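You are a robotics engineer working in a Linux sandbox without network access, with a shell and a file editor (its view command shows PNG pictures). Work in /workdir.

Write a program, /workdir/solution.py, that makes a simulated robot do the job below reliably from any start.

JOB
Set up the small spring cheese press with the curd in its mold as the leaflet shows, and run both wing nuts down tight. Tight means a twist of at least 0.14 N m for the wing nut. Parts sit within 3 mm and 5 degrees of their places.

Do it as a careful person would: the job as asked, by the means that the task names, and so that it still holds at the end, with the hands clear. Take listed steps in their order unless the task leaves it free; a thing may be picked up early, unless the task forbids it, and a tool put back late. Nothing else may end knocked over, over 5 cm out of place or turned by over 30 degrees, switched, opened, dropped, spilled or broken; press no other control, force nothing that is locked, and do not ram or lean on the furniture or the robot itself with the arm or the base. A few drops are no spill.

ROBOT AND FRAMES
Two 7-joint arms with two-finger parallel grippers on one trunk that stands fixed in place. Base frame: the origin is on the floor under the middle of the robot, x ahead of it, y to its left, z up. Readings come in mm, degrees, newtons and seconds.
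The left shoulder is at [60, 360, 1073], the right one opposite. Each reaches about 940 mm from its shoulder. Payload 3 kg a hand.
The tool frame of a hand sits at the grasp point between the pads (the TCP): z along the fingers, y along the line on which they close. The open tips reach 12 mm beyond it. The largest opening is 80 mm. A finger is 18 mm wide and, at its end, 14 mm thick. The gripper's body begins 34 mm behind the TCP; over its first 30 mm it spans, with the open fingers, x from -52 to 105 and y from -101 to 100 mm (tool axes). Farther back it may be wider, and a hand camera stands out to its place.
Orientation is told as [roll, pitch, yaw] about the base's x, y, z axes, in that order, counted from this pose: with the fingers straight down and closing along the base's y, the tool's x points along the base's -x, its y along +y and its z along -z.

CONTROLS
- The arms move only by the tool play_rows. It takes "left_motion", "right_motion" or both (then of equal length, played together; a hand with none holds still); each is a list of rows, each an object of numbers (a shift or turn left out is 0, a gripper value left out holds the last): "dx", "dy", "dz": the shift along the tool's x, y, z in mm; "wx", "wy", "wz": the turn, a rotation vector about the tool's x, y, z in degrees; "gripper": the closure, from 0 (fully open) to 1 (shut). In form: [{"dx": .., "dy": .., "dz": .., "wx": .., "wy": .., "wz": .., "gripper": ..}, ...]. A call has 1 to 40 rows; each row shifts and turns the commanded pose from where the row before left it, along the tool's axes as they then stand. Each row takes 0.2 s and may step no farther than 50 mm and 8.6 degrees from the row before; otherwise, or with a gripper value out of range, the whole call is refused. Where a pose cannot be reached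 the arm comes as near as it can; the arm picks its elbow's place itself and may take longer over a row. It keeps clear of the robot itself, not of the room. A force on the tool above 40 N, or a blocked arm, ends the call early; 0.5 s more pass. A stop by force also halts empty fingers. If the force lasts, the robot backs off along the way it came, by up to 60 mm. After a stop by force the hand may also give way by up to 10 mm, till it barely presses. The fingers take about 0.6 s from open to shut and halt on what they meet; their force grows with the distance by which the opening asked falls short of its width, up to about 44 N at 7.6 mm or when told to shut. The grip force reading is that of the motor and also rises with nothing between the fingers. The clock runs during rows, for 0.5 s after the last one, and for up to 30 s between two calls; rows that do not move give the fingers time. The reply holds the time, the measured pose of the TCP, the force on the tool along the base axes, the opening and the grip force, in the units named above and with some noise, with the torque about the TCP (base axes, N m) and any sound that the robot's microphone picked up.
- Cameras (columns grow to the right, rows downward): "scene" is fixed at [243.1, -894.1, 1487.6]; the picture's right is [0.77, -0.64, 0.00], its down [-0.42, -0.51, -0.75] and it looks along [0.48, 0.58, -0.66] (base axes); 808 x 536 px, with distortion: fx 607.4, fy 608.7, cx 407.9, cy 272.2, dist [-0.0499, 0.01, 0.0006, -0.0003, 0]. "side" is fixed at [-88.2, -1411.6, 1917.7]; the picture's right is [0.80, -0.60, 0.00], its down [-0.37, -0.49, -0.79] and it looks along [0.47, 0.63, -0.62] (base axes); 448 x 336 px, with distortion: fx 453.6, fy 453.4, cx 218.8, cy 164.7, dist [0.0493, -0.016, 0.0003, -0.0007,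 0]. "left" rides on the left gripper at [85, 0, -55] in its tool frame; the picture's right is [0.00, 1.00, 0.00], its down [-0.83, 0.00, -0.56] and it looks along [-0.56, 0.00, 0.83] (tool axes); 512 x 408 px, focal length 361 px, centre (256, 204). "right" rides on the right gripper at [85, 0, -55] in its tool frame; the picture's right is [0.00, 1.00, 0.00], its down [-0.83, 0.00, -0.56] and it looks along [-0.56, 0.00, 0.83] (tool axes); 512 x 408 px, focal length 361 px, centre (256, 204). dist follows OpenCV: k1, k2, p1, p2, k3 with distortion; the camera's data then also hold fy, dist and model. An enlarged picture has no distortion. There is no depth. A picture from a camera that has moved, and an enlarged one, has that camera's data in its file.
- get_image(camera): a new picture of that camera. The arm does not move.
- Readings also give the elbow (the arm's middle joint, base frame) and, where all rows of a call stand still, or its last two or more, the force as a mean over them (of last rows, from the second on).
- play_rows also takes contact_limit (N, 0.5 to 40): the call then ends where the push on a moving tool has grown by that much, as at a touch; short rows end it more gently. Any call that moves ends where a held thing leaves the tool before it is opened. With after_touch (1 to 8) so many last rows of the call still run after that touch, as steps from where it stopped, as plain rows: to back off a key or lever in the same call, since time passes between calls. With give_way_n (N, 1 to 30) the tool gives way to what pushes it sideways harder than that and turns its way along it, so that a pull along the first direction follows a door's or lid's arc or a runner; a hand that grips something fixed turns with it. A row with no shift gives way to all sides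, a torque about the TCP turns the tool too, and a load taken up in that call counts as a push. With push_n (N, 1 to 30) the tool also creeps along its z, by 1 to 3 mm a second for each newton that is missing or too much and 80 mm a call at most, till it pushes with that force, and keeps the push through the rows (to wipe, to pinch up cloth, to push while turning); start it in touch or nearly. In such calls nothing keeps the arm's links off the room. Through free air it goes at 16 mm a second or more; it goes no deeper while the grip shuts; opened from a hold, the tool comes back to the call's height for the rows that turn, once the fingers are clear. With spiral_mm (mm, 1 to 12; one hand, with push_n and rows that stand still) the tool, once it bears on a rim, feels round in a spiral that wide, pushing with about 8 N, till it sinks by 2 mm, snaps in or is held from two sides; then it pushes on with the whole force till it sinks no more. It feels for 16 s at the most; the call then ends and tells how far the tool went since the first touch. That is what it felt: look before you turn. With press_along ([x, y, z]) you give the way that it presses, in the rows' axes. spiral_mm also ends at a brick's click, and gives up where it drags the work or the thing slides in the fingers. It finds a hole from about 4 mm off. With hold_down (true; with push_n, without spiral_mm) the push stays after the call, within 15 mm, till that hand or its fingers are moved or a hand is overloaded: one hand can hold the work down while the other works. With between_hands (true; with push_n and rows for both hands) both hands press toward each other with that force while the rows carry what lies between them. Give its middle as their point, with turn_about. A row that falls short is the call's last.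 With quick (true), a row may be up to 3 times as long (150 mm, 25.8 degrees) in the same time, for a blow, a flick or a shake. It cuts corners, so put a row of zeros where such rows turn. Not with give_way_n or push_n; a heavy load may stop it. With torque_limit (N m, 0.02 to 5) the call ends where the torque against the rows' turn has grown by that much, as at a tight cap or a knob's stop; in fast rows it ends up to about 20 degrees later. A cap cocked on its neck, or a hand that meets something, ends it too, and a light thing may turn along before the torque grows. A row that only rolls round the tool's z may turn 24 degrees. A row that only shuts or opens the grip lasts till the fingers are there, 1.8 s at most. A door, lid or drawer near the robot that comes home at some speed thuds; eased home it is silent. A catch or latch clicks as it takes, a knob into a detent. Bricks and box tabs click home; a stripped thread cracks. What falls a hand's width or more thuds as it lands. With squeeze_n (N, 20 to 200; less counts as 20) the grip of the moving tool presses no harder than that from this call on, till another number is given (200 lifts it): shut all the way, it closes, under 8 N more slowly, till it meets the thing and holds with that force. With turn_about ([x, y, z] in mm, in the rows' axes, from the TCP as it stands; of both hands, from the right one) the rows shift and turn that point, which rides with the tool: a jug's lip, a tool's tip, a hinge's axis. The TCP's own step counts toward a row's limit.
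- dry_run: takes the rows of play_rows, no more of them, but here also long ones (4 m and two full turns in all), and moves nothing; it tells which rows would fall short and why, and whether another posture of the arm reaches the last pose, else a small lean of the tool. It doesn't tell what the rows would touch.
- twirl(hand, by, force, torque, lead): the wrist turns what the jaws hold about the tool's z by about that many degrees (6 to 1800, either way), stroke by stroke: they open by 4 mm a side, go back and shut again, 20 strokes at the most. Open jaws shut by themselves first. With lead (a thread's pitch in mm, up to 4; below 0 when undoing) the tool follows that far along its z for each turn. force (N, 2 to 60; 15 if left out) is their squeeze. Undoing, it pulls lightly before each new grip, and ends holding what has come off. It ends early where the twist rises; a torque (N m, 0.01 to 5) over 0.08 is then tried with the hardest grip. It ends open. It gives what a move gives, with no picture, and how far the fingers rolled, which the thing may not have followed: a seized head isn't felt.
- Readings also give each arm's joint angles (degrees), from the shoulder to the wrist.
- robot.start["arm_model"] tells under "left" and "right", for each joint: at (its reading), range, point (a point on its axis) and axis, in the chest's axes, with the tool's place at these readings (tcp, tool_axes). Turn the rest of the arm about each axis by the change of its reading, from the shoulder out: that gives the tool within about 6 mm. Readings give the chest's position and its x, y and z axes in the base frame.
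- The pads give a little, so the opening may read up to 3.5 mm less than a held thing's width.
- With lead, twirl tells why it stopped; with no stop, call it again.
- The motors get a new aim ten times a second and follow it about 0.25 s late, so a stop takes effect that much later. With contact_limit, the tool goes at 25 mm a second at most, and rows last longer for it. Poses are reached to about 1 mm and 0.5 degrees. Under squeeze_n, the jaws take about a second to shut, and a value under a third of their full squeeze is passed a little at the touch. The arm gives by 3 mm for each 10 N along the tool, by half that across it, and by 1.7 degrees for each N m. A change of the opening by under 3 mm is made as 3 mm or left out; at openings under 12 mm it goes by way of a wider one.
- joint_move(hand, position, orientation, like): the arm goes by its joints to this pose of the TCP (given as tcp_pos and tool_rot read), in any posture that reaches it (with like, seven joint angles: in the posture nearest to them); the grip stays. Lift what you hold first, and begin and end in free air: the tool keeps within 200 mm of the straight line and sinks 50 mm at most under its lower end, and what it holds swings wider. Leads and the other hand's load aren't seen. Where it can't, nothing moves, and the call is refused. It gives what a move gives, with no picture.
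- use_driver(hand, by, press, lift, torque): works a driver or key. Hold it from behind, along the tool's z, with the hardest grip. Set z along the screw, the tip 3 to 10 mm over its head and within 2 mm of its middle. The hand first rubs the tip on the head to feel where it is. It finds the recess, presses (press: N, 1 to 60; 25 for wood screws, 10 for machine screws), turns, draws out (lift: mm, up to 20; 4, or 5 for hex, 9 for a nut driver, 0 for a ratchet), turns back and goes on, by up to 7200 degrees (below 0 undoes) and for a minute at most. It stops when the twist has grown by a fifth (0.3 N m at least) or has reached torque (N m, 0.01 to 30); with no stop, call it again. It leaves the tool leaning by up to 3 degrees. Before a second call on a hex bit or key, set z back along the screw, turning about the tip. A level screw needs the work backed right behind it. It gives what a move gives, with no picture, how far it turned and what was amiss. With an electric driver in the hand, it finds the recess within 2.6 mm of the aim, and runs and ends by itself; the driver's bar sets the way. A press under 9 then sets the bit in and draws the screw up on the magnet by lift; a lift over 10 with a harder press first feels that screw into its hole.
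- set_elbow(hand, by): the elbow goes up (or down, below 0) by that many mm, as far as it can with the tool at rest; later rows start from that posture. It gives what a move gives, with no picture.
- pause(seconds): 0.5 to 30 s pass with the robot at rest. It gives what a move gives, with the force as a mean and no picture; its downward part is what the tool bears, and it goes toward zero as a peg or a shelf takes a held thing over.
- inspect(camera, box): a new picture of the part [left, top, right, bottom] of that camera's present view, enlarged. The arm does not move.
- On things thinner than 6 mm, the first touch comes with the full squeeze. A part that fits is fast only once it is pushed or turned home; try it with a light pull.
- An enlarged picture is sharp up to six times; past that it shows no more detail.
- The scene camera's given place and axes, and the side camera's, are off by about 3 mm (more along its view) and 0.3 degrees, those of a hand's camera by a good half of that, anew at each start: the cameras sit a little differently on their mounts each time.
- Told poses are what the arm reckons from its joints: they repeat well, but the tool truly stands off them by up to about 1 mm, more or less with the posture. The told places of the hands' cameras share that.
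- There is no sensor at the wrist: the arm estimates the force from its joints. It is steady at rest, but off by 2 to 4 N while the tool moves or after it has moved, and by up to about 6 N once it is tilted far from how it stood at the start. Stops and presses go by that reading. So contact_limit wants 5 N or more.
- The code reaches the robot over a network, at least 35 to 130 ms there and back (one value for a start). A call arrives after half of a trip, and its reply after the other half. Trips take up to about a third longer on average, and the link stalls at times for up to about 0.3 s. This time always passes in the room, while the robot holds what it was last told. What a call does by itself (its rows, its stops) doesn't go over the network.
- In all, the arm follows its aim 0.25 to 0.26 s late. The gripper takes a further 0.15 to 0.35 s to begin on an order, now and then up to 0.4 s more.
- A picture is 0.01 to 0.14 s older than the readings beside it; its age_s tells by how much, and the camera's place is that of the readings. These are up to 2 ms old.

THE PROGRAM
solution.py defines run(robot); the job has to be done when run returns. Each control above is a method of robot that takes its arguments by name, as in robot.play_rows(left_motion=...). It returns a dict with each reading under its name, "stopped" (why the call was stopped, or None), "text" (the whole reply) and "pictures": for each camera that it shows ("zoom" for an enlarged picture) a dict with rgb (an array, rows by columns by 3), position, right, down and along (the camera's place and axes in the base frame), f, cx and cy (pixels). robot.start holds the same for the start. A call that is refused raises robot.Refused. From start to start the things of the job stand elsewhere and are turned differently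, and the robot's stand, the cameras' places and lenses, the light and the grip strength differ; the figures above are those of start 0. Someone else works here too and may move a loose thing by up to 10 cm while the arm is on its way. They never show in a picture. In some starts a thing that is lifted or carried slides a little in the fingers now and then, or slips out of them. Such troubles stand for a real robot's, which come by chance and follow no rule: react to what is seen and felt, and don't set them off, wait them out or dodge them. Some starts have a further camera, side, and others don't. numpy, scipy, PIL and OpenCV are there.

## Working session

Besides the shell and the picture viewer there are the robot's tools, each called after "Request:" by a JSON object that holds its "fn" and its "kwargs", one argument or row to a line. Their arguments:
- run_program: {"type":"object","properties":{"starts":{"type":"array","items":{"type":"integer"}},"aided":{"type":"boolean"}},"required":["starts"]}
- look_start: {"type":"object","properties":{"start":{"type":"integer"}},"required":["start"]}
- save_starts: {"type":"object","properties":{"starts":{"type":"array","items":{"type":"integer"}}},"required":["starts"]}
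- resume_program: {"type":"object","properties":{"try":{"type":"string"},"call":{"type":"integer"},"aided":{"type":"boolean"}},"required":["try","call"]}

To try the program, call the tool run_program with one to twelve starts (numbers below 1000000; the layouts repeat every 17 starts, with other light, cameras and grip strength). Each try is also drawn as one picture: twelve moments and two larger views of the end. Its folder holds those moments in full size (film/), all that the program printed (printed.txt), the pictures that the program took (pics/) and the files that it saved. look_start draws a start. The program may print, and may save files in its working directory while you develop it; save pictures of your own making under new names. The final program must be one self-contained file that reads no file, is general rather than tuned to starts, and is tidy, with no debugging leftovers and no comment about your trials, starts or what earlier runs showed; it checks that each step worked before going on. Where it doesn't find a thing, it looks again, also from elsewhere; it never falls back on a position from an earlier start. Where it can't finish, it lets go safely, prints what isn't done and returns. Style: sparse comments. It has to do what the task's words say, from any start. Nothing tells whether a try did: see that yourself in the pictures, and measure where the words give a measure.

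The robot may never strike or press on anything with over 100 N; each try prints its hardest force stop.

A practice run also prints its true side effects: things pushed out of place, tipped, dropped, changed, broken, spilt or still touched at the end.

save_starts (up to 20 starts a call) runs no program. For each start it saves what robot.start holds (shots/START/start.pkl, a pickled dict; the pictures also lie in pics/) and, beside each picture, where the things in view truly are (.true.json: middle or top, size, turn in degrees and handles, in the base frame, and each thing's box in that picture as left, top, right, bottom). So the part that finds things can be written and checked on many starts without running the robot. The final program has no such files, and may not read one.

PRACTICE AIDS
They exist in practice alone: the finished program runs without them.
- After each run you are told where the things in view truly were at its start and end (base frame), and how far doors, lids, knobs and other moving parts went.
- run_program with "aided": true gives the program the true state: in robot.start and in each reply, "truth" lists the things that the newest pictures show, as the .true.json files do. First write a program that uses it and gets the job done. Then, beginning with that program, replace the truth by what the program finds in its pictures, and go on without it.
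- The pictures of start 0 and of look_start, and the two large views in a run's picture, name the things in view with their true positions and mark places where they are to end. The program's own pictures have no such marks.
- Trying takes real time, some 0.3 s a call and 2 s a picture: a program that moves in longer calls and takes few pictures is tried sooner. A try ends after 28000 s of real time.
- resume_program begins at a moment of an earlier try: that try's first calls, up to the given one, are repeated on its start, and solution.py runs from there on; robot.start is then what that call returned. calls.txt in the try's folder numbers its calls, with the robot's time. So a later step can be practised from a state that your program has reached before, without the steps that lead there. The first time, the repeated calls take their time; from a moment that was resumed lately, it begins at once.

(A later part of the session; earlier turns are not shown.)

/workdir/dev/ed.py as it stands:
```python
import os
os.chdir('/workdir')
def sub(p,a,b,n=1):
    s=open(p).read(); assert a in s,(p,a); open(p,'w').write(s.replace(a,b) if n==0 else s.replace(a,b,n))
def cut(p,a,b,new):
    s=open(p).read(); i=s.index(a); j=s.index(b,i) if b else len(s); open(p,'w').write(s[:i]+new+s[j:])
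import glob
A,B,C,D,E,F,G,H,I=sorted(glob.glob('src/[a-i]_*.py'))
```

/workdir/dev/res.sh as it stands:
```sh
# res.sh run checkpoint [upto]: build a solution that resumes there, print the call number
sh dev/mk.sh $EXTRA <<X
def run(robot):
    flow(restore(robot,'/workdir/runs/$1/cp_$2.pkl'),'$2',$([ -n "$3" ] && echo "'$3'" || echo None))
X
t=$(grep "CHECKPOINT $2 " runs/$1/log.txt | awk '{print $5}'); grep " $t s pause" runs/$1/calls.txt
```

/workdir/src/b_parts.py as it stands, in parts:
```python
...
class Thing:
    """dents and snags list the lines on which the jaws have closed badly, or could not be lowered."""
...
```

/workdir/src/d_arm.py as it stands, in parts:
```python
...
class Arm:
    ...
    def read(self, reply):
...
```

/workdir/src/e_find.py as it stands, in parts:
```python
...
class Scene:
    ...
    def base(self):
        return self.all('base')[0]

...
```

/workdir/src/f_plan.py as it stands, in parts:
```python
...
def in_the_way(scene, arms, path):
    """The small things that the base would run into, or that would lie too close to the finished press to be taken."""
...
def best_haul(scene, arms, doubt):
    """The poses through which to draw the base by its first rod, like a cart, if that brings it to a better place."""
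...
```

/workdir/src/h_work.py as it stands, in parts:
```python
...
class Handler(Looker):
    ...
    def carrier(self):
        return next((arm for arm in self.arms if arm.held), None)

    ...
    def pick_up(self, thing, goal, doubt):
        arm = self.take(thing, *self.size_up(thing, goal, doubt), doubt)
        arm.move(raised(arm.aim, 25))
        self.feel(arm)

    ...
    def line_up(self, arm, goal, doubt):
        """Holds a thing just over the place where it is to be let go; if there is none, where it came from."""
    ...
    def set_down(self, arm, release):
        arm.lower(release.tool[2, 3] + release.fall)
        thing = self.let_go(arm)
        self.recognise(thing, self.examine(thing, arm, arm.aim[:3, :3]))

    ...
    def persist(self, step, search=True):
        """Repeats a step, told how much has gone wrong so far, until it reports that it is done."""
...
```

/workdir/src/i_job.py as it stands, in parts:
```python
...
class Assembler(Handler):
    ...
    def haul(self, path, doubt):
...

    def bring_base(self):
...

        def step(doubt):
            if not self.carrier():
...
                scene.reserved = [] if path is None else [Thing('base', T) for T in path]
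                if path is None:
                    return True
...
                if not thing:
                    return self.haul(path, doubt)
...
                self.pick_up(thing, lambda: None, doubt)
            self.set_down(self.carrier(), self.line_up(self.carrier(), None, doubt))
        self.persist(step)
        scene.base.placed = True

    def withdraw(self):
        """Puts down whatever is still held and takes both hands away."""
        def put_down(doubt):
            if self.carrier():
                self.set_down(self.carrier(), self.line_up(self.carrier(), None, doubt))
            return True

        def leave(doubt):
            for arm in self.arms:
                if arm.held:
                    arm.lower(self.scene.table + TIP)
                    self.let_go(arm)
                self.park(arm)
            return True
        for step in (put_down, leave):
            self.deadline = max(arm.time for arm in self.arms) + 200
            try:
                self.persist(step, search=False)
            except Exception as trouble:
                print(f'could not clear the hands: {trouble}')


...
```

```bash
cd /workdir && python - <<'E'
exec(open('/workdir/dev/ed.py').read())
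cut(I,"    def bring_base(self):","    def withdraw",'''    def bring_base(self):
        """Draws the base to where the arms reach all of it, first clearing the way of what can be taken."""
        scene, tries = self.scene, collections.Counter()

        def step(doubt):
            if not self.carrier():
                path = best_haul(scene, self.arms, doubt) if doubt < 5.5 else None
                scene.reserved = [] if path is None else [Thing('base', T) for T in path]
                if path is None:
                    return True
                thing = next((t for t in in_the_way(scene, self.arms, scene.reserved) if tries[t] < 3), None)
                if not thing:
                    return self.haul(path, doubt)
                tries[thing] += 1
                self.pick_up(thing, lambda: None, doubt)
            self.set_down(self.carrier(), self.line_up(self.carrier(), None, doubt))
        self.persist(step)
        scene.base.placed = True

''')
E
sed -n '/def find_again/,/def persist/p' src/h_work.py; sh dev/res.sh 056_start103 look
```

```text
    def find_again(self, thing):
        scene, was, rod = self.scene, thing.pose, self.scene.nearest_rod(thing)
        vacant = thing.kind in SEATS and not scene.placed(thing.kind, rod)
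        if vacant and length((self.seat(thing.kind, rod) - was)[:2, 3]) < 20 and self.find_on_seat(thing, rod):
            return
        known, gone = scene.things, scene.aboard(thing) if thing.kind == 'base' else [thing]
        scene.things = [t for t in known if t not in gone]
        try:
            self.search(thing.kind, was[:3, 3])
        except Trouble:
            scene.things = known
            raise Lost(thing)
        if thing.kind == 'base':
            found = min(spun(scene.base.pose, (0, 180)), key=lambda T: apart(T, was))
            scene.things = known
            scene.move_press(found @ inverse(was))
            self.recognise(thing, self.examine(thing))

    def persist(self, step, search=True):
87 105.7 s pause
```

Request:
{"fn": "resume_program", "kwargs": {
  "try": "056_start103",
  "call": 87
}}

```text
start 103: the program ran to its end; ended at 1733 s after 1014 calls; force stops 0; side effects: none; picture: runs/057_start103/film.png
truly, at the start (base frame, mm): spring press base middle [797.0, -119.0, 825.0], turned -3.0 degrees; whey dish middle [869.0, 241.0, 768.0], turned 70.0 degrees; cheese mold middle [759.0, 94.0, 787.0], turned -62.0 degrees; drained curd middle [839.0, -335.0, 778.0], turned -90.0 degrees; maple follower middle [917.0, -390.0, 761.0], turned 162.0 degrees; walnut pusher middle [915.0, -484.0, 760.0], turned 170.0 degrees; oak crossbar middle [755.0, -415.0, 774.0], turned -90.0 degrees; spring cup middle [623.0, 125.0, 750.0], turned 60.0 degrees; press spring middle [633.0, 224.0, 759.0], turned -15.0 degrees; wide washer middle [685.0, 105.0, 766.0], turned -90.0 degrees; spring cup middle [670.0, -310.0, 762.0], turned -170.0 degrees; press spring middle [653.0, -388.0, 771.0], turned -98.0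 degrees; wide washer middle [685.0, -445.0, 766.0], turned -90.0 degrees; wing nut middle [751.0, 10.0, 765.0], turned -4.0 degrees; wing nut middle [629.0, -553.0, 753.0], turned -95.0 degrees; cheese mold board middle [760.0, 135.0, 758.0], turned -90.0 degrees
truly, at the end (base frame, mm): spring press base middle [681.0, -123.0, 825.0], turned -17.0 degrees; whey dish middle [680.0, -122.0, 772.0], turned -22.0 degrees; cheese mold middle [680.0, -123.0, 795.0], turned -80.0 degrees; drained curd middle [678.0, -121.0, 786.0], turned -79.0 degrees; maple follower middle [680.0, -123.0, 823.0], turned -64.0 degrees; walnut pusher middle [681.0, -122.0, 834.0], turned -146.0 degrees; oak crossbar middle [681.0, -124.0, 856.0], turned 163.0 degrees; spring cup middle [609.0, -101.0, 868.0], turned 44.0 degrees; press spring middle [608.0, -101.0, 880.0], turned -38.0 degrees; wide washer middle [609.0, -102.0, 895.0], turned -106.0 degrees; spring cup middle [753.0, -146.0, 868.0], turned 173.0 degrees; press spring middle [753.0, -147.0, 880.0], turned -112.0 degrees; wide washer middle [753.0, -146.0, 895.0], turned -113.0 degrees; wing nut middle [609.0, -101.0, 908.0], turned 138.0 degrees; wing nut middle [752.0, -146.0, 908.0], turned 108.0 degrees
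trying again: the nut is not where it was
trying again: no hand can take the nut where it lies
trying again: no hand can take the nut where it lies
trying again: no hand can take the nut where it lies
trying again: the jaws did not close on the curd as they should
real 2577 sim 1733 cpu 186 rss 353
```

```bash
cd /workdir; grep "==\|TROUBLE\|haul\|PRESS\|SHOVE\|plan nut" runs/057_start103/log.txt | cut -c1-170 | head -70
```

```text
    0 == base
    0   haul from cost 20.5 ('[ 797.2 -118.9  745.2] y-3 l0.0', '[684.  -99.1 745.2] y-8 l0.0', '0.2') 0.3s
    0   plan nut n16 left grasp 1.6 [750.6   8.3 769.8] y-94 s2.3 open 52 -> stage 1.6 [678.1  40.1 770.1] y165 s0.0 fall 0.0 lean 88 0.8s
  117   plan nut n14 left grasp 0.8 [751.1   8.3 769.7] y-93 s2.7 open 52 -> stage 1.6 [678.1  40.1 770.1] y165 s0.0 fall 0.0 lean 88 0.7s
  121 TROUBLE the nut is not where it was
  156   haul from cost 20.5 ('[ 797.2 -118.9  745.2] y-3 l0.0', '[684.  -99.1 745.2] y-8 l0.0', '0.2') 0.3s
  156   plan nut n0 none 0.0s
  163   plan nut n0 none 0.0s
  163   SHOVE nut None 2.6s
  163 TROUBLE no hand can take the nut where it lies
  170   haul from cost 20.5 ('[ 797.2 -118.9  745.2] y-3 l0.0', '[684.  -99.1 745.2] y-8 l0.0', '0.2') 0.3s
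  170   plan nut n0 none 0.0s
  176   plan nut n0 none 0.0s
  176   SHOVE nut None 2.5s
  176 TROUBLE no hand can take the nut where it lies
  183   haul from cost 20.5 ('[ 797.2 -118.9  745.2] y-3 l0.0', '[684.  -99.1 745.2] y-8 l0.0', '0.2') 0.2s
  183   plan nut n0 none 0.0s
  189   plan nut n0 none 0.0s
  189   SHOVE nut None 2.6s
  189 TROUBLE no hand can take the nut where it lies
  196   haul from cost 20.5 ('[ 797.2 -118.9  745.2] y-3 l0.0', '[ 684.4 -105.8  745.2] y-6 l0.0', '0.3') 0.2s
  230   haul from cost 0.3 False 0.0s
  231 == dish
  293 == mold
  341 == curd
  373 TROUBLE the jaws did not close on the curd as they should
  428 == follower
  492 == centre
  527 == pusher
  586 == bar
  645 == cup0
  697 == cup1
  749 == spring0
  809 == spring1
  868 == washer0
  916 == washer1
  967 == nut0
  967   plan nut n21 left grasp 4.1 [833.2  58.  772. ] y19 s28.0 open 28 -> stage 0.8 [754.9  39.  773. ] y-90 s4.0 fall 0.0 lean 90 0.8s
  967   plan nut n21 left grasp 4.1 [833.2  58.  772. ] y19 s28.0 open 28 -> stage 0.8 [754.9  39.  773. ] y-90 s4.0 fall 0.0 lean 90 0.7s
  979   plan nut n18 left grasp 3.1 [834.7  58.  772.1] y20 s28.0 open 28 -> stage 0.9 [754.5  41.3 773.3] y-45 s4.0 fall 0.0 lean 90 0.6s
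 1001   plan nut n1 left grasp 0.0 [834.8  59.  797. ] y19 s27.6 open 0 -> stage 0.9 [755.   41.6 773.8] y-60 s4.0 fall 0.0 lean 92 0.5s
 1001   plan nut n1 left grasp 0.0 [834.8  59.  797. ] y19 s27.6 open 0 -> stage 0.9 [755.   41.6 773.8] y-60 s4.0 fall 0.0 lean 92 0.5s
 1022   plan nut n85 left grasp 1.9 [753.5  39.6 771.2] y30 s17.9 open 52 -> stage 3.0 [741.4  45.6 773.1] y75 s40.0 fall 0.0 lean 32 1.4s
 1022   plan nut n85 left grasp 1.9 [753.5  39.6 771.2] y30 s17.9 open 52 -> stage 3.0 [741.4  45.6 773.1] y75 s40.0 fall 0.0 lean 32 1.4s
 1033   plan nut n91 left grasp 0.6 [750.9  38.5 770.4] y30 s9.4 open 52 -> stage 3.4 [751.8  42.9 775.4] y90 s48.0 fall 0.0 lean 32 1.7s
 1050   plan nut n1 left grasp 0.0 [750.8  38.7 795.3] y30 s9.4 open 0 -> stage 3.4 [740.6  42.7 775.4] y75 s48.0 fall 0.0 lean 31 0.9s
 1050   plan nut n1 left grasp 0.0 [750.8  38.7 795.3] y30 s9.4 open 0 -> stage 3.4 [740.6  42.7 775.4] y75 s48.0 fall 0.0 lean 31 1.1s
 1069   plan nut n82 left grasp 0.9 [741.5  47.1 772.3] y57 s0.9 open 52 -> final 0.5 [610.5 -97.4 918.4] y9 s0.0 fall 0.0 lean 0 0.0s
 1076   plan nut n82 left grasp 1.3 [741.5  47.1 772.3] y57 s0.9 open 52 -> final 0.5 [611.1 -98.1 917.7] y9 s0.0 fall 0.0 lean 0 0.0s
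 1082   plan nut n92 left grasp 0.6 [741.6  46.7 772.6] y58 s0.7 open 52 -> final 0.4 [611.1 -98.1 917.7] y9 s0.0 fall 0.0 lean 0 0.0s
 1098   plan nut n1 left grasp 0.0 [741.7  46.8 797.1] y58 s0.5 open 0 -> final 0.3 [611.1 -98.1 917.8] y9 s0.4 fall 0.0 lean 0 0.0s
 1098   plan nut n1 left grasp 0.0 [741.7  46.8 797.1] y58 s0.5 open 0 -> final 0.3 [611.1 -98.1 917.8] y9 s0.4 fall 0.0 lean 0 0.0s
 1128 == nut1
 1128   plan nut n17 right grasp 2.6 [ 622.9 -552.1  757.5] y-6 s1.9 open 52 -> stage 1.2 [ 667.8 -494.   770.6] y90 s0.0 fall 0.0 lean 88 1.2s
 1128   plan nut n17 right grasp 2.6 [ 622.9 -552.1  757.5] y-6 s1.9 open 52 -> stage 1.2 [ 667.8 -494.   770.6] y90 s0.0 fall 0.0 lean 88 1.1s
 1143   plan nut n0 none 0.0s
 1143   SHOVE nut ('right', '[ 610.9 -520.6  758.7] y30 s0.0', '[ 654.4 -595.9  758.7] y30 s0.0') 6.4s
 1178   plan nut n97 right grasp 2.1 [ 655.3 -622.4  760. ] y113 s26.1 open 52 -> stage 3.3 [ 684.  -516.5  773.9] y135 s32.0 fall 0.0 lean 32 3.0s
 1188   plan nut n96 right grasp 1.5 [ 654.5 -622.8  760. ] y112 s27.1 open 52 -> stage 3.4 [ 683.9 -516.4  773.8] y135 s32.0 fall 0.0 lean 32 2.6s
 1207   plan nut n1 right grasp 0.0 [ 654.4 -622.4  785.3] y112 s26.9 open 0 -> stage 3.3 [ 676.8 -517.4  774.1] y60 s32.0 fall 0.0 lean 31 0.9s
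 1207   plan nut n1 right grasp 0.0 [ 654.4 -622.4  785.3] y112 s26.9 open 0 -> stage 3.3 [ 676.8 -517.4  774.1] y60 s32.0 fall 0.0 lean 31 0.9s
 1230   plan nut n71 right grasp 0.6 [ 675.7 -517.7  773.6] y39 s0.1 open 52 -> final 0.5 [ 758.6 -113.4  917.7] y159 s0.0 fall 0.0 lean 0 0.1s
 1238   plan nut n72 right grasp 2.1 [ 675.7 -517.7  773.6] y39 s0.1 open 52 -> final 0.2 [ 758.9 -114.1  918.4] y159 s0.0 fall 0.0 lean 0 0.1s
 1246   plan nut n72 right grasp 0.3 [ 676.  -517.4  773.3] y40 s0.5 open 52 -> final 0.3 [ 758.9 -114.1  918.4] y159 s0.0 fall 0.0 lean 0 0.0s
 1261   plan nut n1 right grasp 0.0 [ 675.1 -517.2  797.6] y40 s0.6 open 0 -> final 0.3 [ 759.3 -114.2  917.9] y159 s0.4 fall 0.0 lean 0 0.0s
 1261   plan nut n1 right grasp 0.0 [ 675.1 -517.2  797.6] y40 s0.6 open 0 -> final 0.3 [ 759.3 -114.2  917.9] y159 s0.4 fall 0.0 lean 0 0.0s
 1291 == tight0
 1463   PRESS turned -1.0
 1496   PRESS turned 0.3
 1524   PRESS turned -9.7
```

```bash
cd /workdir && cat src/[a-y]_*.py > solution.py && python -m py_compile solution.py && cp solution.py dev/final_058.py && awk 'length>130' solution.py | wc -l; grep -n "CURD_FORCE\b\|SPANNER\|TIGHT\b" solution.py
```

```text
0
```

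Request:
{"fn": "run_program", "kwargs": {
  "starts": [108,109,110,111,112,113]
}}

```text
start 108: the program ran to its end; ended at 1690 s after 1104 calls; force stops 0; side effects: none; picture: runs/058_start108/film.png
truly, at the start (base frame, mm): spring press base middle [850.0, -209.0, 825.0], turned 176.0 degrees; whey dish middle [774.0, 211.0, 768.0], turned 153.0 degrees; cheese mold middle [798.0, 50.0, 787.0], turned 133.0 degrees; drained curd middle [839.0, -385.0, 778.0], turned -90.0 degrees; maple follower middle [920.0, -418.0, 761.0], turned -68.0 degrees; walnut pusher middle [819.0, -512.0, 772.0], turned 94.0 degrees; oak crossbar middle [755.0, -465.0, 774.0], turned -90.0 degrees; spring cup middle [627.0, 88.0, 750.0], turned 115.0 degrees; press spring middle [886.0, 164.0, 759.0], turned -50.0 degrees; wide washer middle [685.0, 55.0, 766.0], turned -90.0 degrees; spring cup middle [685.0, -375.0, 762.0], turned -90.0 degrees; press spring middle [714.0, -585.0, 771.0], turned -4.0 degrees; wide washer middle [685.0, -495.0, 766.0], turned -90.0 degrees; wing nut middle [680.0, -233.0, 753.0], turned 170.0 degrees; wing nut middle [622.0, -609.0, 753.0], turned 38.0 degrees; cheese mold board middle [760.0, 85.0, 758.0], turned -90.0 degrees
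truly, at the end (base frame, mm): spring press base middle [713.0, -175.0, 825.0], turned 151.0 degrees; whey dish middle [713.0, -176.0, 772.0], turned 140.0 degrees; cheese mold middle [712.0, -176.0, 795.0], turned 90.0 degrees; drained curd middle [710.0, -177.0, 786.0], turned -121.0 degrees; maple follower middle [712.0, -177.0, 823.0], turned -36.0 degrees; walnut pusher middle [712.0, -177.0, 834.0], turned 66.0 degrees; oak crossbar middle [713.0, -176.0, 856.0], turned -28.0 degrees; spring cup middle [647.0, -140.0, 868.0], turned 100.0 degrees; press spring middle [646.0, -140.0, 880.0], turned -64.0 degrees; wide washer middle [647.0, -140.0, 895.0], turned -104.0 degrees; spring cup middle [779.0, -211.0, 868.0], turned -103.0 degrees; press spring middle [778.0, -210.0, 880.0], turned -18.0 degrees; wide washer middle [779.0, -211.0, 895.0], turned -104.0 degrees; wing nut middle [647.0, -139.0, 908.0], turned 112.0 degrees; wing nut middle [778.0, -212.0, 908.0], turned -85.0 degrees
trying again: the mold is not where it was
trying again: the mold does not go in
trying again: the jaws did not close on the curd as they should
the press is set up and both wing nuts are tight

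start 109: the program ran to its end; ended at 1644 s after 1056 calls; force stops 0; side effects: none; picture: runs/058_start109/film.png
truly, at the start (base frame, mm): spring press base middle [734.0, -189.0, 825.0], turned -12.0 degrees; whey dish middle [816.0, 252.0, 765.0], turned -6.0 degrees; cheese mold middle [753.0, 102.0, 787.0], turned -82.0 degrees; drained curd middle [839.0, -335.0, 778.0], turned -90.0 degrees; maple follower middle [913.0, -507.0, 761.0], turned -11.0 degrees; walnut pusher middle [926.0, -419.0, 760.0], turned -30.0 degrees; oak crossbar middle [755.0, -415.0, 774.0], turned -90.0 degrees; spring cup middle [690.0, 193.0, 762.0], turned -87.0 degrees; press spring middle [646.0, 205.0, 771.0], turned -168.0 degrees; wide washer middle [633.0, 126.0, 766.0], turned -82.0 degrees; spring cup middle [658.0, -321.0, 762.0], turned -23.0 degrees; press spring middle [679.0, -523.0, 771.0], turned -158.0 degrees; wide washer middle [685.0, -445.0, 766.0], turned -90.0 degrees; wing nut middle [679.0, 49.0, 765.0], turned 76.0 degrees; wing nut middle [631.0, -444.0, 755.0], turned 3.0 degrees; curd board middle [760.0, -415.0, 758.0], turned -90.0 degrees
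truly, at the end (base frame, mm): spring press base middle [697.0, -87.0, 825.0], turned -59.0 degrees; whey dish middle [697.0, -87.0, 772.0], turned 81.0 degrees; cheese mold middle [698.0, -87.0, 795.0], turned -95.0 degrees; drained curd middle [696.0, -87.0, 786.0], turned -98.0 degrees; maple follower middle [698.0, -86.0, 823.0], turned 139.0 degrees; walnut pusher middle [698.0, -86.0, 834.0], turned 81.0 degrees; oak crossbar middle [697.0, -87.0, 856.0], turned -58.0 degrees; spring cup middle [657.0, -23.0, 868.0], turned -100.0 degrees; press spring middle [658.0, -23.0, 880.0], turned -178.0 degrees; wide washer middle [657.0, -23.0, 895.0], turned -93.0 degrees; spring cup middle [736.0, -151.0, 868.0], turned -33.0 degrees; press spring middle [737.0, -150.0, 880.0], turned -166.0 degrees; wide washer middle [737.0, -151.0, 895.0], turned -95.0 degrees; wing nut middle [658.0, -23.0, 908.0], turned 7.0 degrees; wing nut middle [736.0, -151.0, 908.0], turned 111.0 degrees
the press is set up and both wing nuts are tight

start 110: the program ran to its end; ended at 1774 s after 1165 calls; force stops 0; side effects: none; picture: runs/058_start110/film.png
truly, at the start (base frame, mm): spring press base middle [797.0, -173.0, 825.0], turned -92.0 degrees; whey dish middle [825.0, 205.0, 768.0], turned -59.0 degrees; cheese mold middle [766.0, 28.0, 787.0], turned 4.0 degrees; drained curd middle [839.0, -385.0, 778.0], turned -90.0 degrees; maple follower middle [915.0, -464.0, 761.0], turned 37.0 degrees; walnut pusher middle [894.0, -553.0, 767.0], turned -155.0 degrees; oak crossbar middle [755.0, -465.0, 774.0], turned -90.0 degrees; spring cup middle [899.0, 88.0, 750.0], turned -163.0 degrees; press spring middle [705.0, 114.0, 771.0],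 turned 111.0 degrees; wide washer middle [685.0, 55.0, 766.0], turned -90.0 degrees; spring cup middle [702.0, -388.0, 762.0], turned -91.0 degrees; press spring middle [726.0, -615.0, 759.0], turned -118.0 degrees; wide washer middle [685.0, -495.0, 766.0], turned -90.0 degrees; wing nut middle [653.0, -29.0, 765.0], turned 37.0 degrees; wing nut middle [632.0, -618.0, 753.0], turned 27.0 degrees; cheese mold board middle [760.0, 85.0, 758.0], turned -90.0 degrees
truly, at the end (base frame, mm): spring press base middle [704.0, -173.0, 825.0], turned -54.0 degrees; whey dish middle [703.0, -172.0, 772.0], turned -103.0 degrees; cheese mold middle [704.0, -173.0, 795.0], turned -21.0 degrees; drained curd middle [702.0, -172.0, 786.0], turned -72.0 degrees; maple follower middle [704.0, -172.0, 823.0], turned -1.0 degrees; walnut pusher middle [704.0, -173.0, 834.0], turned 180.0 degrees; oak crossbar middle [704.0, -173.0, 856.0], turned -54.0 degrees; spring cup middle [660.0, -112.0, 868.0], turned -158.0 degrees; press spring middle [660.0, -113.0, 880.0], turned 116.0 degrees; wide washer middle [660.0, -112.0, 895.0], turned -85.0 degrees; spring cup middle [747.0, -234.0, 868.0], turned -85.0 degrees; press spring middle [747.0, -235.0, 880.0], turned -112.0 degrees; wide washer middle [748.0, -233.0, 895.0], turned -83.0 degrees; wing nut middle [660.0, -112.0, 908.0], turned -168.0 degrees; wing nut middle [748.0, -233.0, 908.0], turned -64.0 degrees
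trying again: stopped in row 16 (right hand): the held thing left the tool; the commanded pose is now the measured one
trying again: stopped in row 6 (right hand): the held thing left the tool; the commanded pose is now the measured one
the press is set up and both wing nuts are tight

start 111: the program ran to its end; ended at 1806 s after 1110 calls; force stops 0; side effects: none; picture: runs/058_start111/film.png
truly, at the start (base frame, mm): spring press base middle [829.0, -213.0, 825.0], turned 150.0 degrees; whey dish middle [823.0, 155.0, 768.0], turned -123.0 degrees; cheese mold middle [748.0, 24.0, 787.0], turned 111.0 degrees; drained curd middle [839.0, -385.0, 778.0], turned -90.0 degrees; maple follower middle [904.0, -431.0, 767.0], turned -1.0 degrees; walnut pusher middle [923.0, -539.0, 760.0], turned -24.0 degrees; oak crossbar middle [755.0, -465.0, 774.0], turned -90.0 degrees; spring cup middle [639.0, 206.0, 756.0], turned 96.0 degrees; press spring middle [723.0, 199.0, 771.0], turned 121.0 degrees; wide washer middle [685.0, 55.0, 766.0], turned -90.0 degrees; spring cup middle [645.0, -394.0, 762.0], turned 142.0 degrees; press spring middle [649.0, -629.0, 759.0], turned 172.0 degrees; wide washer middle [685.0, -495.0, 766.0], turned -90.0 degrees; wing nut middle [750.0, -45.0, 765.0], turned 4.0 degrees; wing nut middle [625.0, -561.0, 753.0], turned -61.0 degrees
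truly, at the end (base frame, mm): spring press base middle [709.0, -177.0, 825.0], turned 137.0 degrees; whey dish middle [709.0, -178.0, 772.0], turned -175.0 degrees; cheese mold middle [709.0, -178.0, 795.0], turned 84.0 degrees; drained curd middle [708.0, -179.0, 786.0], turned -103.0 degrees; maple follower middle [708.0, -179.0, 823.0], turned 81.0 degrees; walnut pusher middle [708.0, -179.0, 834.0], turned -111.0 degrees; oak crossbar middle [709.0, -177.0, 856.0], turned -42.0 degrees; spring cup middle [654.0, -127.0, 868.0], turned 57.0 degrees; press spring middle [653.0, -126.0, 880.0], turned 94.0 degrees; wide washer middle [653.0, -127.0, 895.0], turned -130.0 degrees; spring cup middle [765.0, -227.0, 868.0], turned 116.0 degrees; press spring middle [765.0, -227.0, 880.0], turned 145.0 degrees; wide washer middle [765.0, -227.0, 895.0], turned -117.0 degrees; wing nut middle [654.0, -126.0, 908.0], turned 173.0 degrees; wing nut middle [764.0, -228.0, 908.0], turned -82.0 degrees
trying again: the pusher is not where it was
the press is set up and both wing nuts are tight

start 112: the program ran to its end; ended at 1702 s after 1128 calls; force stops 0; side effects: none; picture: runs/058_start112/film.png
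truly, at the start (base frame, mm): spring press base middle [795.0, -231.0, 825.0], turned -164.0 degrees; whey dish middle [799.0, 167.0, 768.0], turned 139.0 degrees; cheese mold middle [800.0, 15.0, 787.0], turned -90.0 degrees; drained curd middle [839.0, -385.0, 778.0], turned -90.0 degrees; maple follower middle [901.0, -562.0, 767.0], turned 10.0 degrees; walnut pusher middle [929.0, -437.0, 760.0], turned -27.0 degrees; oak crossbar middle [755.0, -465.0, 774.0], turned -90.0 degrees; spring cup middle [623.0, 136.0, 750.0], turned 99.0 degrees; press spring middle [896.0, 132.0, 759.0], turned -92.0 degrees; wide washer middle [685.0, 55.0, 766.0], turned -90.0 degrees; spring cup middle [708.0, -374.0, 762.0], turned 18.0 degrees; press spring middle [730.0, -617.0, 759.0], turned 135.0 degrees; wide washer middle [685.0, -495.0, 766.0], turned -90.0 degrees; wing nut middle [685.0, -57.0, 753.0], turned -11.0 degrees; wing nut middle [641.0, -581.0, 765.0], turned -135.0 degrees
truly, at the end (base frame, mm): spring press base middle [697.0, -184.0, 825.0], turned 151.0 degrees; whey dish middle [696.0, -184.0, 772.0], turned 65.0 degrees; cheese mold middle [697.0, -184.0, 795.0], turned 2.0 degrees; drained curd middle [696.0, -183.0, 786.0], turned 76.0 degrees; maple follower middle [696.0, -184.0, 823.0], turned 60.0 degrees; walnut pusher middle [695.0, -184.0, 834.0], turned -116.0 degrees; oak crossbar middle [697.0, -184.0, 856.0], turned -29.0 degrees; spring cup middle [631.0, -148.0, 868.0], turned 86.0 degrees; press spring middle [631.0, -148.0, 880.0], turned -75.0 degrees; wide washer middle [632.0, -148.0, 895.0], turned -112.0 degrees; spring cup middle [763.0, -220.0, 868.0], turned 4.0 degrees; press spring middle [762.0, -220.0, 880.0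], turned 121.0 degrees; wide washer middle [763.0, -220.0, 895.0], turned -104.0 degrees; wing nut middle [631.0, -148.0, 908.0], turned 109.0 degrees; wing nut middle [762.0, -221.0, 908.0], turned -72.0 degrees
trying again: stopped in row 2 (left hand): the held thing left the tool; the commanded pose is now the measured one
trying again: the spring does not go in
trying again: the spring does not go in
the press is set up and both wing nuts are tight

start 113: the program ran to its end; ended at 1764 s after 1101 calls; force stops 0; side effects: none; picture: runs/058_start113/film.png
truly, at the start (base frame, mm): spring press base middle [812.0, -172.0, 825.0], turned -10.0 degrees; whey dish middle [738.0, 237.0, 768.0], turned 19.0 degrees; cheese mold middle [800.0, 65.0, 787.0], turned -90.0 degrees; drained curd middle [839.0, -335.0, 778.0], turned -90.0 degrees; maple follower middle [845.0, -507.0, 773.0], turned -84.0 degrees; walnut pusher middle [919.0, -475.0, 760.0], turned -158.0 degrees; oak crossbar middle [755.0, -415.0, 774.0], turned -90.0 degrees; spring cup middle [883.0, 233.0, 756.0], turned -29.0 degrees; press spring middle [623.0, 188.0, 759.0], turned 145.0 degrees; wide washer middle [685.0, 105.0, 766.0], turned -90.0 degrees; spring cup middle [708.0, -326.0, 762.0], turned -10.0 degrees; press spring middle [712.0, -397.0, 771.0], turned -158.0 degrees; wide washer middle [685.0, -445.0, 766.0], turned -90.0 degrees; wing nut middle [727.0, -10.0, 752.0], turned -30.0 degrees; wing nut middle [734.0, -563.0, 752.0], turned 64.0 degrees; curd board middle [760.0, -415.0, 758.0], turned -90.0 degrees
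truly, at the end (base frame, mm): spring press base middle [730.0, -138.0, 825.0], turned -37.0 degrees; whey dish middle [730.0, -138.0, 772.0], turned -3.0 degrees; cheese mold middle [731.0, -138.0, 795.0], turned -112.0 degrees; drained curd middle [731.0, -139.0, 786.0], turned -97.0 degrees; maple follower middle [730.0, -138.0, 823.0], turned -106.0 degrees; walnut pusher middle [730.0, -137.0, 834.0], turned -135.0 degrees; oak crossbar middle [730.0, -137.0, 856.0], turned 143.0 degrees; spring cup middle [669.0, -93.0, 868.0], turned -44.0 degrees; press spring middle [669.0, -93.0, 880.0], turned 124.0 degrees; wide washer middle [670.0, -93.0, 895.0], turned -112.0 degrees; spring cup middle [790.0, -182.0, 868.0], turned -32.0 degrees; press spring middle [790.0, -181.0, 880.0], turned -179.0 degrees; wide washer middle [790.0, -182.0, 895.0], turned -36.0 degrees; wing nut middle [670.0, -92.0, 908.0], turned -77.0 degrees; wing nut middle [790.0, -183.0, 908.0], turned 104.0 degrees
trying again: the jaws did not close on the cup as they should
trying again: the cup is not where it was
the press is set up and both wing nuts are tight
```

```bash
cd /workdir && cmp solution.py dev/final_058.py && cmp solution.py runs/058_start113/solution.py && echo "same file"
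```

```text
same file
```

Request:
{"fn": "run_program", "kwargs": {
  "starts": [114,115,116,117,118,119]
}}

```text
start 114: the program ran to its end; ended at 1756 s after 1154 calls; force stops 0; side effects: none; picture: runs/059_start114/film.png
truly, at the start (base frame, mm): spring press base middle [813.0, -202.0, 825.0], turned 4.0 degrees; whey dish middle [815.0, 228.0, 768.0], turned -27.0 degrees; cheese mold middle [761.0, 88.0, 787.0], turned 168.0 degrees; drained curd middle [843.0, -346.0, 778.0], turned -91.0 degrees; maple follower middle [866.0, -427.0, 773.0], turned -92.0 degrees; walnut pusher middle [938.0, -416.0, 760.0], turned 70.0 degrees; oak crossbar middle [758.0, -425.0, 774.0], turned -91.0 degrees; spring cup middle [842.0, 119.0, 762.0], turned 141.0 degrees; press spring middle [896.0, 115.0, 759.0], turned -99.0 degrees; wide washer middle [685.0, 105.0, 766.0], turned -90.0 degrees; spring cup middle [648.0, -338.0, 762.0], turned 172.0 degrees; press spring middle [685.0, -406.0, 771.0], turned -158.0 degrees; wide washer middle [688.0, -455.0, 766.0], turned -91.0 degrees; wing nut middle [714.0, 6.0, 765.0], turned -69.0 degrees; wing nut middle [637.0, -509.0, 755.0], turned 69.0 degrees; cheese mold board middle [760.0, 135.0, 758.0], turned -90.0 degrees
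truly, at the end (base frame, mm): spring press base middle [706.0, -166.0, 825.0], turned -30.0 degrees; whey dish middle [707.0, -167.0, 772.0], turned -71.0 degrees; cheese mold middle [706.0, -167.0, 795.0], turned 154.0 degrees; drained curd middle [704.0, -168.0, 786.0], turned -93.0 degrees; maple follower middle [706.0, -168.0, 823.0], turned -92.0 degrees; walnut pusher middle [706.0, -168.0, 834.0], turned 54.0 degrees; oak crossbar middle [706.0, -166.0, 856.0], turned -29.0 degrees; spring cup middle [641.0, -128.0, 868.0], turned 127.0 degrees; press spring middle [640.0, -129.0, 880.0], turned -97.0 degrees; wide washer middle [641.0, -129.0, 895.0], turned -111.0 degrees; spring cup middle [771.0, -204.0, 868.0], turned 157.0 degrees; press spring middle [770.0, -203.0, 880.0], turned -172.0 degrees; wide washer middle [772.0, -204.0, 895.0], turned -111.0 degrees; wing nut middle [641.0, -129.0, 908.0], turned -130.0 degrees; wing nut middle [771.0, -204.0, 908.0], turned 110.0 degrees
trying again: the mold is not where it was
trying again: the jaws did not close on the curd as they should
trying again: stopped in row 4 (right hand): the held thing left the tool; the commanded pose is now the measured one
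the press is set up and both wing nuts are tight

start 115: the program ran to its end; ended at 1523 s after 961 calls; force stops 1, the hardest at 40 N; side effects: none; picture: runs/059_start115/film.png
truly, at the start (base frame, mm): spring press base middle [840.0, -191.0, 825.0], turned -176.0 degrees; whey dish middle [790.0, 157.0, 768.0], turned 174.0 degrees; cheese mold middle [806.0, 35.0, 787.0], turned 31.0 degrees; drained curd middle [839.0, -385.0, 778.0], turned -90.0 degrees; maple follower middle [821.0, -524.0, 773.0], turned 46.0 degrees; walnut pusher middle [926.0, -481.0, 760.0], turned -170.0 degrees; oak crossbar middle [755.0, -465.0, 774.0], turned -90.0 degrees; spring cup middle [633.0, 119.0, 750.0], turned 103.0 degrees; press spring middle [695.0, 211.0, 771.0], turned -175.0 degrees; wide washer middle [685.0, 55.0, 766.0], turned -90.0 degrees; spring cup middle [641.0, -387.0, 762.0], turned 2.0 degrees; press spring middle [621.0, -524.0, 759.0], turned -78.0 degrees; wide washer middle [685.0, -495.0, 766.0], turned -90.0 degrees; wing nut middle [673.0, -91.0, 753.0], turned 99.0 degrees; wing nut middle [678.0, -624.0, 753.0], turned -126.0 degrees; cheese mold board middle [760.0, 85.0, 758.0], turned -90.0 degrees
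truly, at the end (base frame, mm): spring press base middle [712.0, -162.0, 825.0], turned 167.0 degrees; whey dish middle [713.0, -161.0, 772.0], turned 118.0 degrees; cheese mold middle [713.0, -162.0, 795.0], turned 17.0 degrees; drained curd middle [711.0, -161.0, 786.0], turned -73.0 degrees; maple follower middle [713.0, -162.0, 823.0], turned 48.0 degrees; walnut pusher middle [712.0, -162.0, 834.0], turned 116.0 degrees; oak crossbar middle [713.0, -161.0, 856.0], turned -13.0 degrees; spring cup middle [640.0, -145.0, 868.0], turned 105.0 degrees; press spring middle [639.0, -145.0, 880.0], turned -173.0 degrees; wide washer middle [639.0, -145.0, 895.0], turned -88.0 degrees; spring cup middle [785.0, -179.0, 868.0], turned 5.0 degrees; press spring middle [785.0, -179.0, 880.0], turned -75.0 degrees; wide washer middle [786.0, -179.0, 895.0], turned -81.0 degrees; wing nut middle [639.0, -145.0, 908.0], turned 37.0 degrees; wing nut middle [785.0, -179.0, 908.0], turned -69.0 degrees
the press is set up and both wing nuts are tight

start 116: the program ran to its end; ended at 1523 s after 997 calls; force stops 0; side effects: none; picture: runs/059_start116/film.png
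truly, at the start (base frame, mm): spring press base middle [797.0, -135.0, 825.0], turned 21.0 degrees; whey dish middle [904.0, 112.0, 763.0], turned 129.0 degrees; cheese mold middle [762.0, 72.0, 787.0], turned 115.0 degrees; drained curd middle [923.0, -320.0, 766.0], turned -115.0 degrees; maple follower middle [820.0, -381.0, 773.0], turned -20.0 degrees; walnut pusher middle [910.0, -482.0, 760.0], turned 25.0 degrees; oak crossbar middle [755.0, -415.0, 774.0], turned -90.0 degrees; spring cup middle [658.0, 168.0, 762.0], turned -116.0 degrees; press spring middle [630.0, 260.0, 759.0], turned -40.0 degrees; wide washer middle [685.0, 105.0, 766.0], turned -90.0 degrees; spring cup middle [705.0, -347.0, 762.0], turned 153.0 degrees; press spring middle [683.0, -558.0, 759.0], turned -63.0 degrees; wide washer middle [685.0, -445.0, 766.0], turned -90.0 degrees; wing nut middle [696.0, 51.0, 765.0], turned 89.0 degrees; wing nut middle [619.0, -386.0, 755.0], turned 84.0 degrees; curd board middle [760.0, -415.0, 758.0], turned -90.0 degrees
truly, at the end (base frame, mm): spring press base middle [689.0, -103.0, 825.0], turned -17.0 degrees; whey dish middle [690.0, -104.0, 772.0], turned 137.0 degrees; cheese mold middle [690.0, -103.0, 795.0], turned 113.0 degrees; drained curd middle [691.0, -102.0, 786.0], turned -71.0 degrees; maple follower middle [690.0, -103.0, 823.0], turned -23.0 degrees; walnut pusher middle [691.0, -103.0, 834.0], turned 67.0 degrees; oak crossbar middle [689.0, -104.0, 856.0], turned -17.0 degrees; spring cup middle [618.0, -81.0, 868.0], turned -119.0 degrees; press spring middle [617.0, -81.0, 880.0], turned -42.0 degrees; wide washer middle [617.0, -81.0, 895.0], turned -91.0 degrees; spring cup middle [760.0, -125.0, 868.0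], turned 151.0 degrees; press spring middle [760.0, -124.0, 880.0], turned -72.0 degrees; wide washer middle [760.0, -125.0, 895.0], turned -63.0 degrees; wing nut middle [618.0, -81.0, 908.0], turned -57.0 degrees; wing nut middle [761.0, -126.0, 908.0], turned -73.0 degrees
the press is set up and both wing nuts are tight

start 117: the program ran to its end; ended at 1539 s after 995 calls; force stops 0; side effects: none; picture: runs/059_start117/film.png
truly, at the start (base frame, mm): spring press base middle [818.0, -199.0, 825.0], turned -78.0 degrees; whey dish middle [836.0, 187.0, 768.0], turned 86.0 degrees; cheese mold middle [781.0, 46.0, 787.0], turned 25.0 degrees; drained curd middle [839.0, -385.0, 778.0], turned -90.0 degrees; maple follower middle [923.0, -423.0, 761.0], turned -152.0 degrees; walnut pusher middle [819.0, -484.0, 772.0], turned 101.0 degrees; oak crossbar middle [755.0, -465.0, 774.0], turned -90.0 degrees; spring cup middle [753.0, 198.0, 762.0], turned -25.0 degrees; press spring middle [753.0, 140.0, 771.0], turned 70.0 degrees; wide washer middle [689.0, 55.0, 766.0], turned -90.0 degrees; spring cup middle [658.0, -382.0, 762.0], turned -65.0 degrees; press spring middle [616.0, -554.0, 753.0], turned 90.0 degrees; wide washer middle [685.0, -495.0, 766.0], turned -90.0 degrees; wing nut middle [652.0, -124.0, 753.0], turned -11.0 degrees; wing nut middle [631.0, -612.0, 753.0], turned -64.0 degrees; cheese mold board middle [764.0, 85.0, 758.0], turned -90.0 degrees
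truly, at the end (base frame, mm): spring press base middle [712.0, -180.0, 825.0], turned -51.0 degrees; whey dish middle [712.0, -181.0, 772.0], turned 93.0 degrees; cheese mold middle [711.0, -180.0, 795.0], turned -26.0 degrees; drained curd middle [709.0, -180.0, 786.0], turned -114.0 degrees; maple follower middle [711.0, -180.0, 823.0], turned -143.0 degrees; walnut pusher middle [711.0, -179.0, 834.0], turned 50.0 degrees; oak crossbar middle [712.0, -180.0, 856.0], turned -51.0 degrees; spring cup middle [665.0, -122.0, 868.0], turned -44.0 degrees; press spring middle [665.0, -121.0, 880.0], turned 46.0 degrees; wide washer middle [665.0, -122.0, 895.0], turned -104.0 degrees; spring cup middle [759.0, -238.0, 868.0], turned -72.0 degrees; press spring middle [760.0, -239.0, 880.0], turned 76.0 degrees; wide washer middle [759.0, -238.0, 895.0], turned -112.0 degrees; wing nut middle [665.0, -122.0, 908.0], turned 179.0 degrees; wing nut middle [759.0, -239.0, 908.0], turned 104.0 degrees
trying again: the spring is not where it was
the press is set up and both wing nuts are tight

start 118: the program ran to its end; ended at 1605 s after 1098 calls; force stops 0; side effects: none; picture: runs/059_start118/film.png
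truly, at the start (base frame, mm): spring press base middle [823.0, -140.0, 825.0], turned 73.0 degrees; whey dish middle [745.0, 203.0, 768.0], turned -2.0 degrees; cheese mold middle [800.0, 65.0, 787.0], turned -90.0 degrees; drained curd middle [839.0, -335.0, 778.0], turned -90.0 degrees; maple follower middle [810.0, -431.0, 773.0], turned -178.0 degrees; walnut pusher middle [869.0, -511.0, 772.0], turned 19.0 degrees; oak crossbar middle [755.0, -415.0, 774.0], turned -90.0 degrees; spring cup middle [640.0, 149.0, 756.0], turned -146.0 degrees; press spring middle [651.0, 214.0, 771.0], turned -138.0 degrees; wide washer middle [685.0, 105.0, 766.0], turned -90.0 degrees; spring cup middle [808.0, -525.0, 762.0], turned 32.0 degrees; press spring middle [630.0, -408.0, 759.0], turned -25.0 degrees; wide washer middle [685.0, -445.0, 766.0], turned -90.0 degrees; wing nut middle [667.0, -7.0, 754.0], turned 148.0 degrees; wing nut middle [650.0, -493.0, 764.0], turned 109.0 degrees; cheese mold board middle [760.0, 135.0, 758.0], turned -90.0 degrees
truly, at the end (base frame, mm): spring press base middle [694.0, -131.0, 825.0], turned 18.0 degrees; whey dish middle [695.0, -131.0, 772.0], turned 2.0 degrees; cheese mold middle [695.0, -131.0, 795.0], turned -87.0 degrees; drained curd middle [693.0, -130.0, 786.0], turned -101.0 degrees; maple follower middle [695.0, -131.0, 823.0], turned -179.0 degrees; walnut pusher middle [696.0, -132.0, 834.0], turned 22.0 degrees; oak crossbar middle [695.0, -132.0, 856.0], turned -162.0 degrees; spring cup middle [765.0, -108.0, 868.0], turned 144.0 degrees; press spring middle [766.0, -107.0, 880.0], turned 100.0 degrees; wide washer middle [766.0, -108.0, 895.0], turned -78.0 degrees; spring cup middle [623.0, -154.0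, 868.0], turned 36.0 degrees; press spring middle [622.0, -153.0, 880.0], turned -19.0 degrees; wide washer middle [623.0, -154.0, 895.0], turned -125.0 degrees; wing nut middle [765.0, -108.0, 908.0], turned 113.0 degrees; wing nut middle [623.0, -154.0, 908.0], turned 129.0 degrees
trying again: stopped in row 8 (right hand): the held thing left the tool; the commanded pose is now the measured one
the press is set up and both wing nuts are tight

start 119: the program ran to its end; ended at 1751 s after 1131 calls; force stops 0; side effects: none; picture: runs/059_start119/film.png
truly, at the start (base frame, mm): spring press base middle [811.0, -206.0, 825.0], turned -97.0 degrees; whey dish middle [860.0, 162.0, 768.0], turned 178.0 degrees; cheese mold middle [747.0, 55.0, 787.0], turned 94.0 degrees; drained curd middle [839.0, -385.0, 778.0], turned -90.0 degrees; maple follower middle [926.0, -537.0, 761.0], turned 36.0 degrees; walnut pusher middle [839.0, -550.0, 772.0], turned -90.0 degrees; oak crossbar middle [755.0, -465.0, 774.0], turned -90.0 degrees; spring cup middle [643.0, 163.0, 762.0], turned -107.0 degrees; press spring middle [718.0, 171.0, 771.0], turned -9.0 degrees; wide washer middle [675.0, 74.0, 766.0], turned -91.0 degrees; spring cup middle [644.0, -376.0, 762.0], turned 163.0 degrees; press spring middle [627.0, -553.0, 759.0], turned -134.0 degrees; wide washer middle [685.0, -495.0, 766.0], turned -90.0 degrees; wing nut middle [701.0, -33.0, 755.0], turned -156.0 degrees; wing nut middle [654.0, -639.0, 753.0], turned 124.0 degrees; cheese mold board middle [751.0, 103.0, 758.0], turned -91.0 degrees
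truly, at the end (base frame, mm): spring press base middle [708.0, -176.0, 825.0], turned -47.0 degrees; whey dish middle [707.0, -176.0, 772.0], turned 50.0 degrees; cheese mold middle [707.0, -175.0, 795.0], turned 77.0 degrees; drained curd middle [706.0, -176.0, 786.0], turned -90.0 degrees; maple follower middle [707.0, -176.0, 823.0], turned 95.0 degrees; walnut pusher middle [706.0, -176.0, 834.0], turned -166.0 degrees; oak crossbar middle [708.0, -175.0, 856.0], turned -46.0 degrees; spring cup middle [656.0, -122.0, 868.0], turned -130.0 degrees; press spring middle [655.0, -121.0, 880.0], turned -26.0 degrees; wide washer middle [656.0, -121.0, 895.0], turned -108.0 degrees; spring cup middle [759.0, -230.0, 868.0], turned 140.0 degrees; press spring middle [760.0, -230.0, 880.0], turned -151.0 degrees; wide washer middle [759.0, -230.0, 895.0], turned -116.0 degrees; wing nut middle [656.0, -121.0, 908.0], turned -72.0 degrees; wing nut middle [759.0, -230.0, 908.0], turned 109.0 degrees
trying again: no hand can take the follower where it lies
the press is set up and both wing nuts are tight
```

View /workdir/runs/059_start115/film.png

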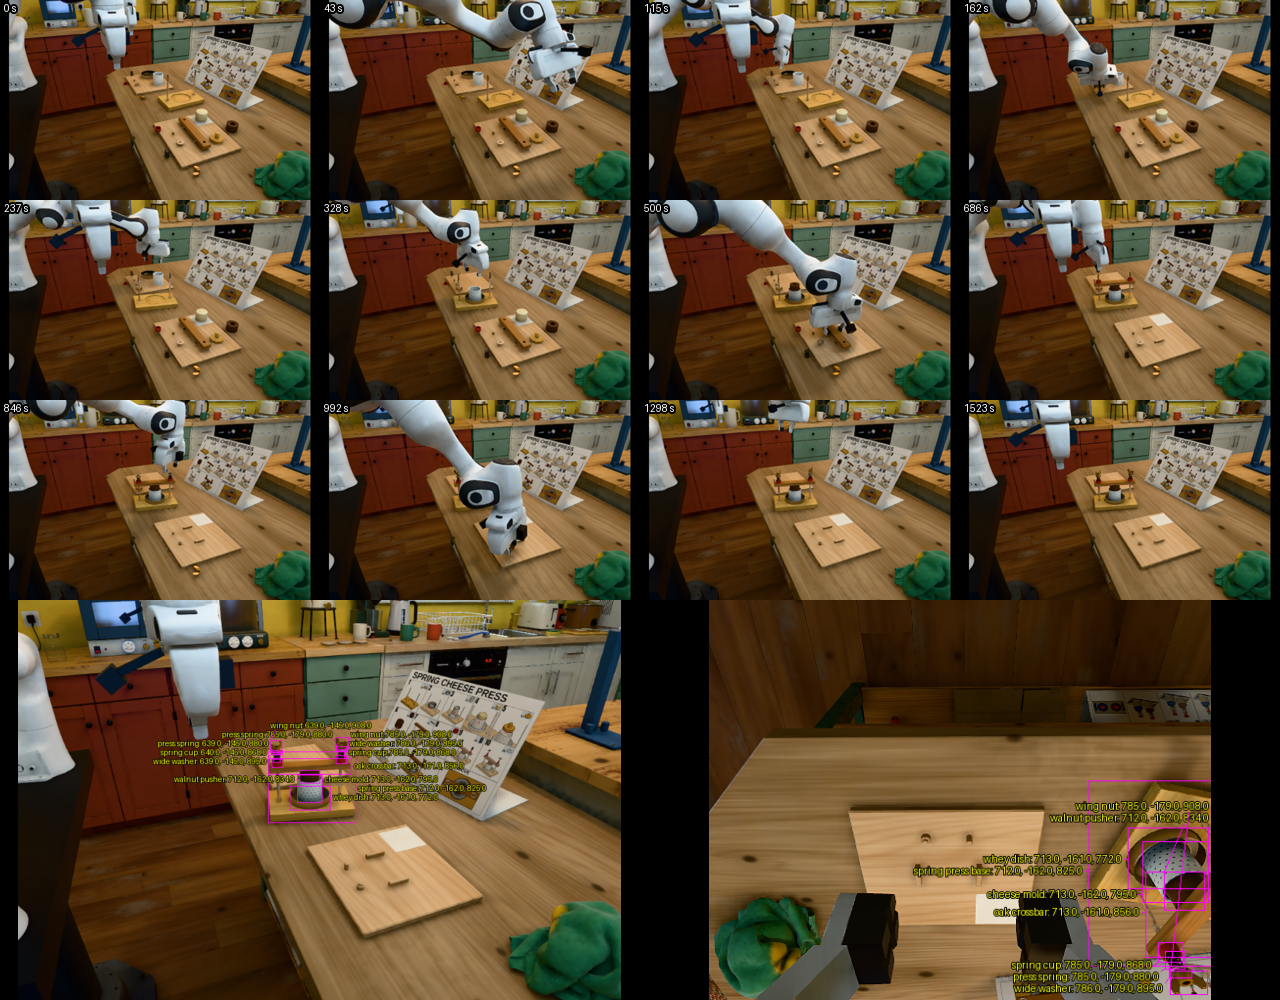

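```bash
cd /workdir && cmp solution.py runs/059_start119/solution.py && cmp solution.py runs/058_start108/solution.py && echo "tested file in place"; grep -nE "\bopen\(|pickle|truth|imwrite|np\.load|np\.save" solution.py; grep -n "print(" solution.py | cut -c1-130; cat runs/05[89]_start*/printed.txt | sed 's/in row [0-9]* ([a-z]* hand)//' | cut -c1-75 | sort | uniq -c | sort -rn; grep -l "left the tool" runs/05[89]_start*/printed.txt | wc -l
```

```text
tested file in place
1919:        print(f'trying again: {trouble}')
2212:                print(f'could not clear the hands: {trouble}')
2230:        print(f'stopped ({trouble}); not done: ' + ', '.join(name for name, _ in steps))
2232:        print('the press is set up and both wing nuts are tight')
     12 the press is set up and both wing nuts are tight
      5 trying again: stopped : the held thing left the tool; the commanded pose is
      2 trying again: the spring does not go in
      2 trying again: the mold is not where it was
      2 trying again: the jaws did not close on the curd as they should
      1 trying again: the spring is not where it was
      1 trying again: the pusher is not where it was
      1 trying again: the mold does not go in
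      1 trying again: the jaws did not close on the cup as they should
      1 trying again: the cup is not where it was
      1 trying again: no hand can take the follower where it lies
4
```

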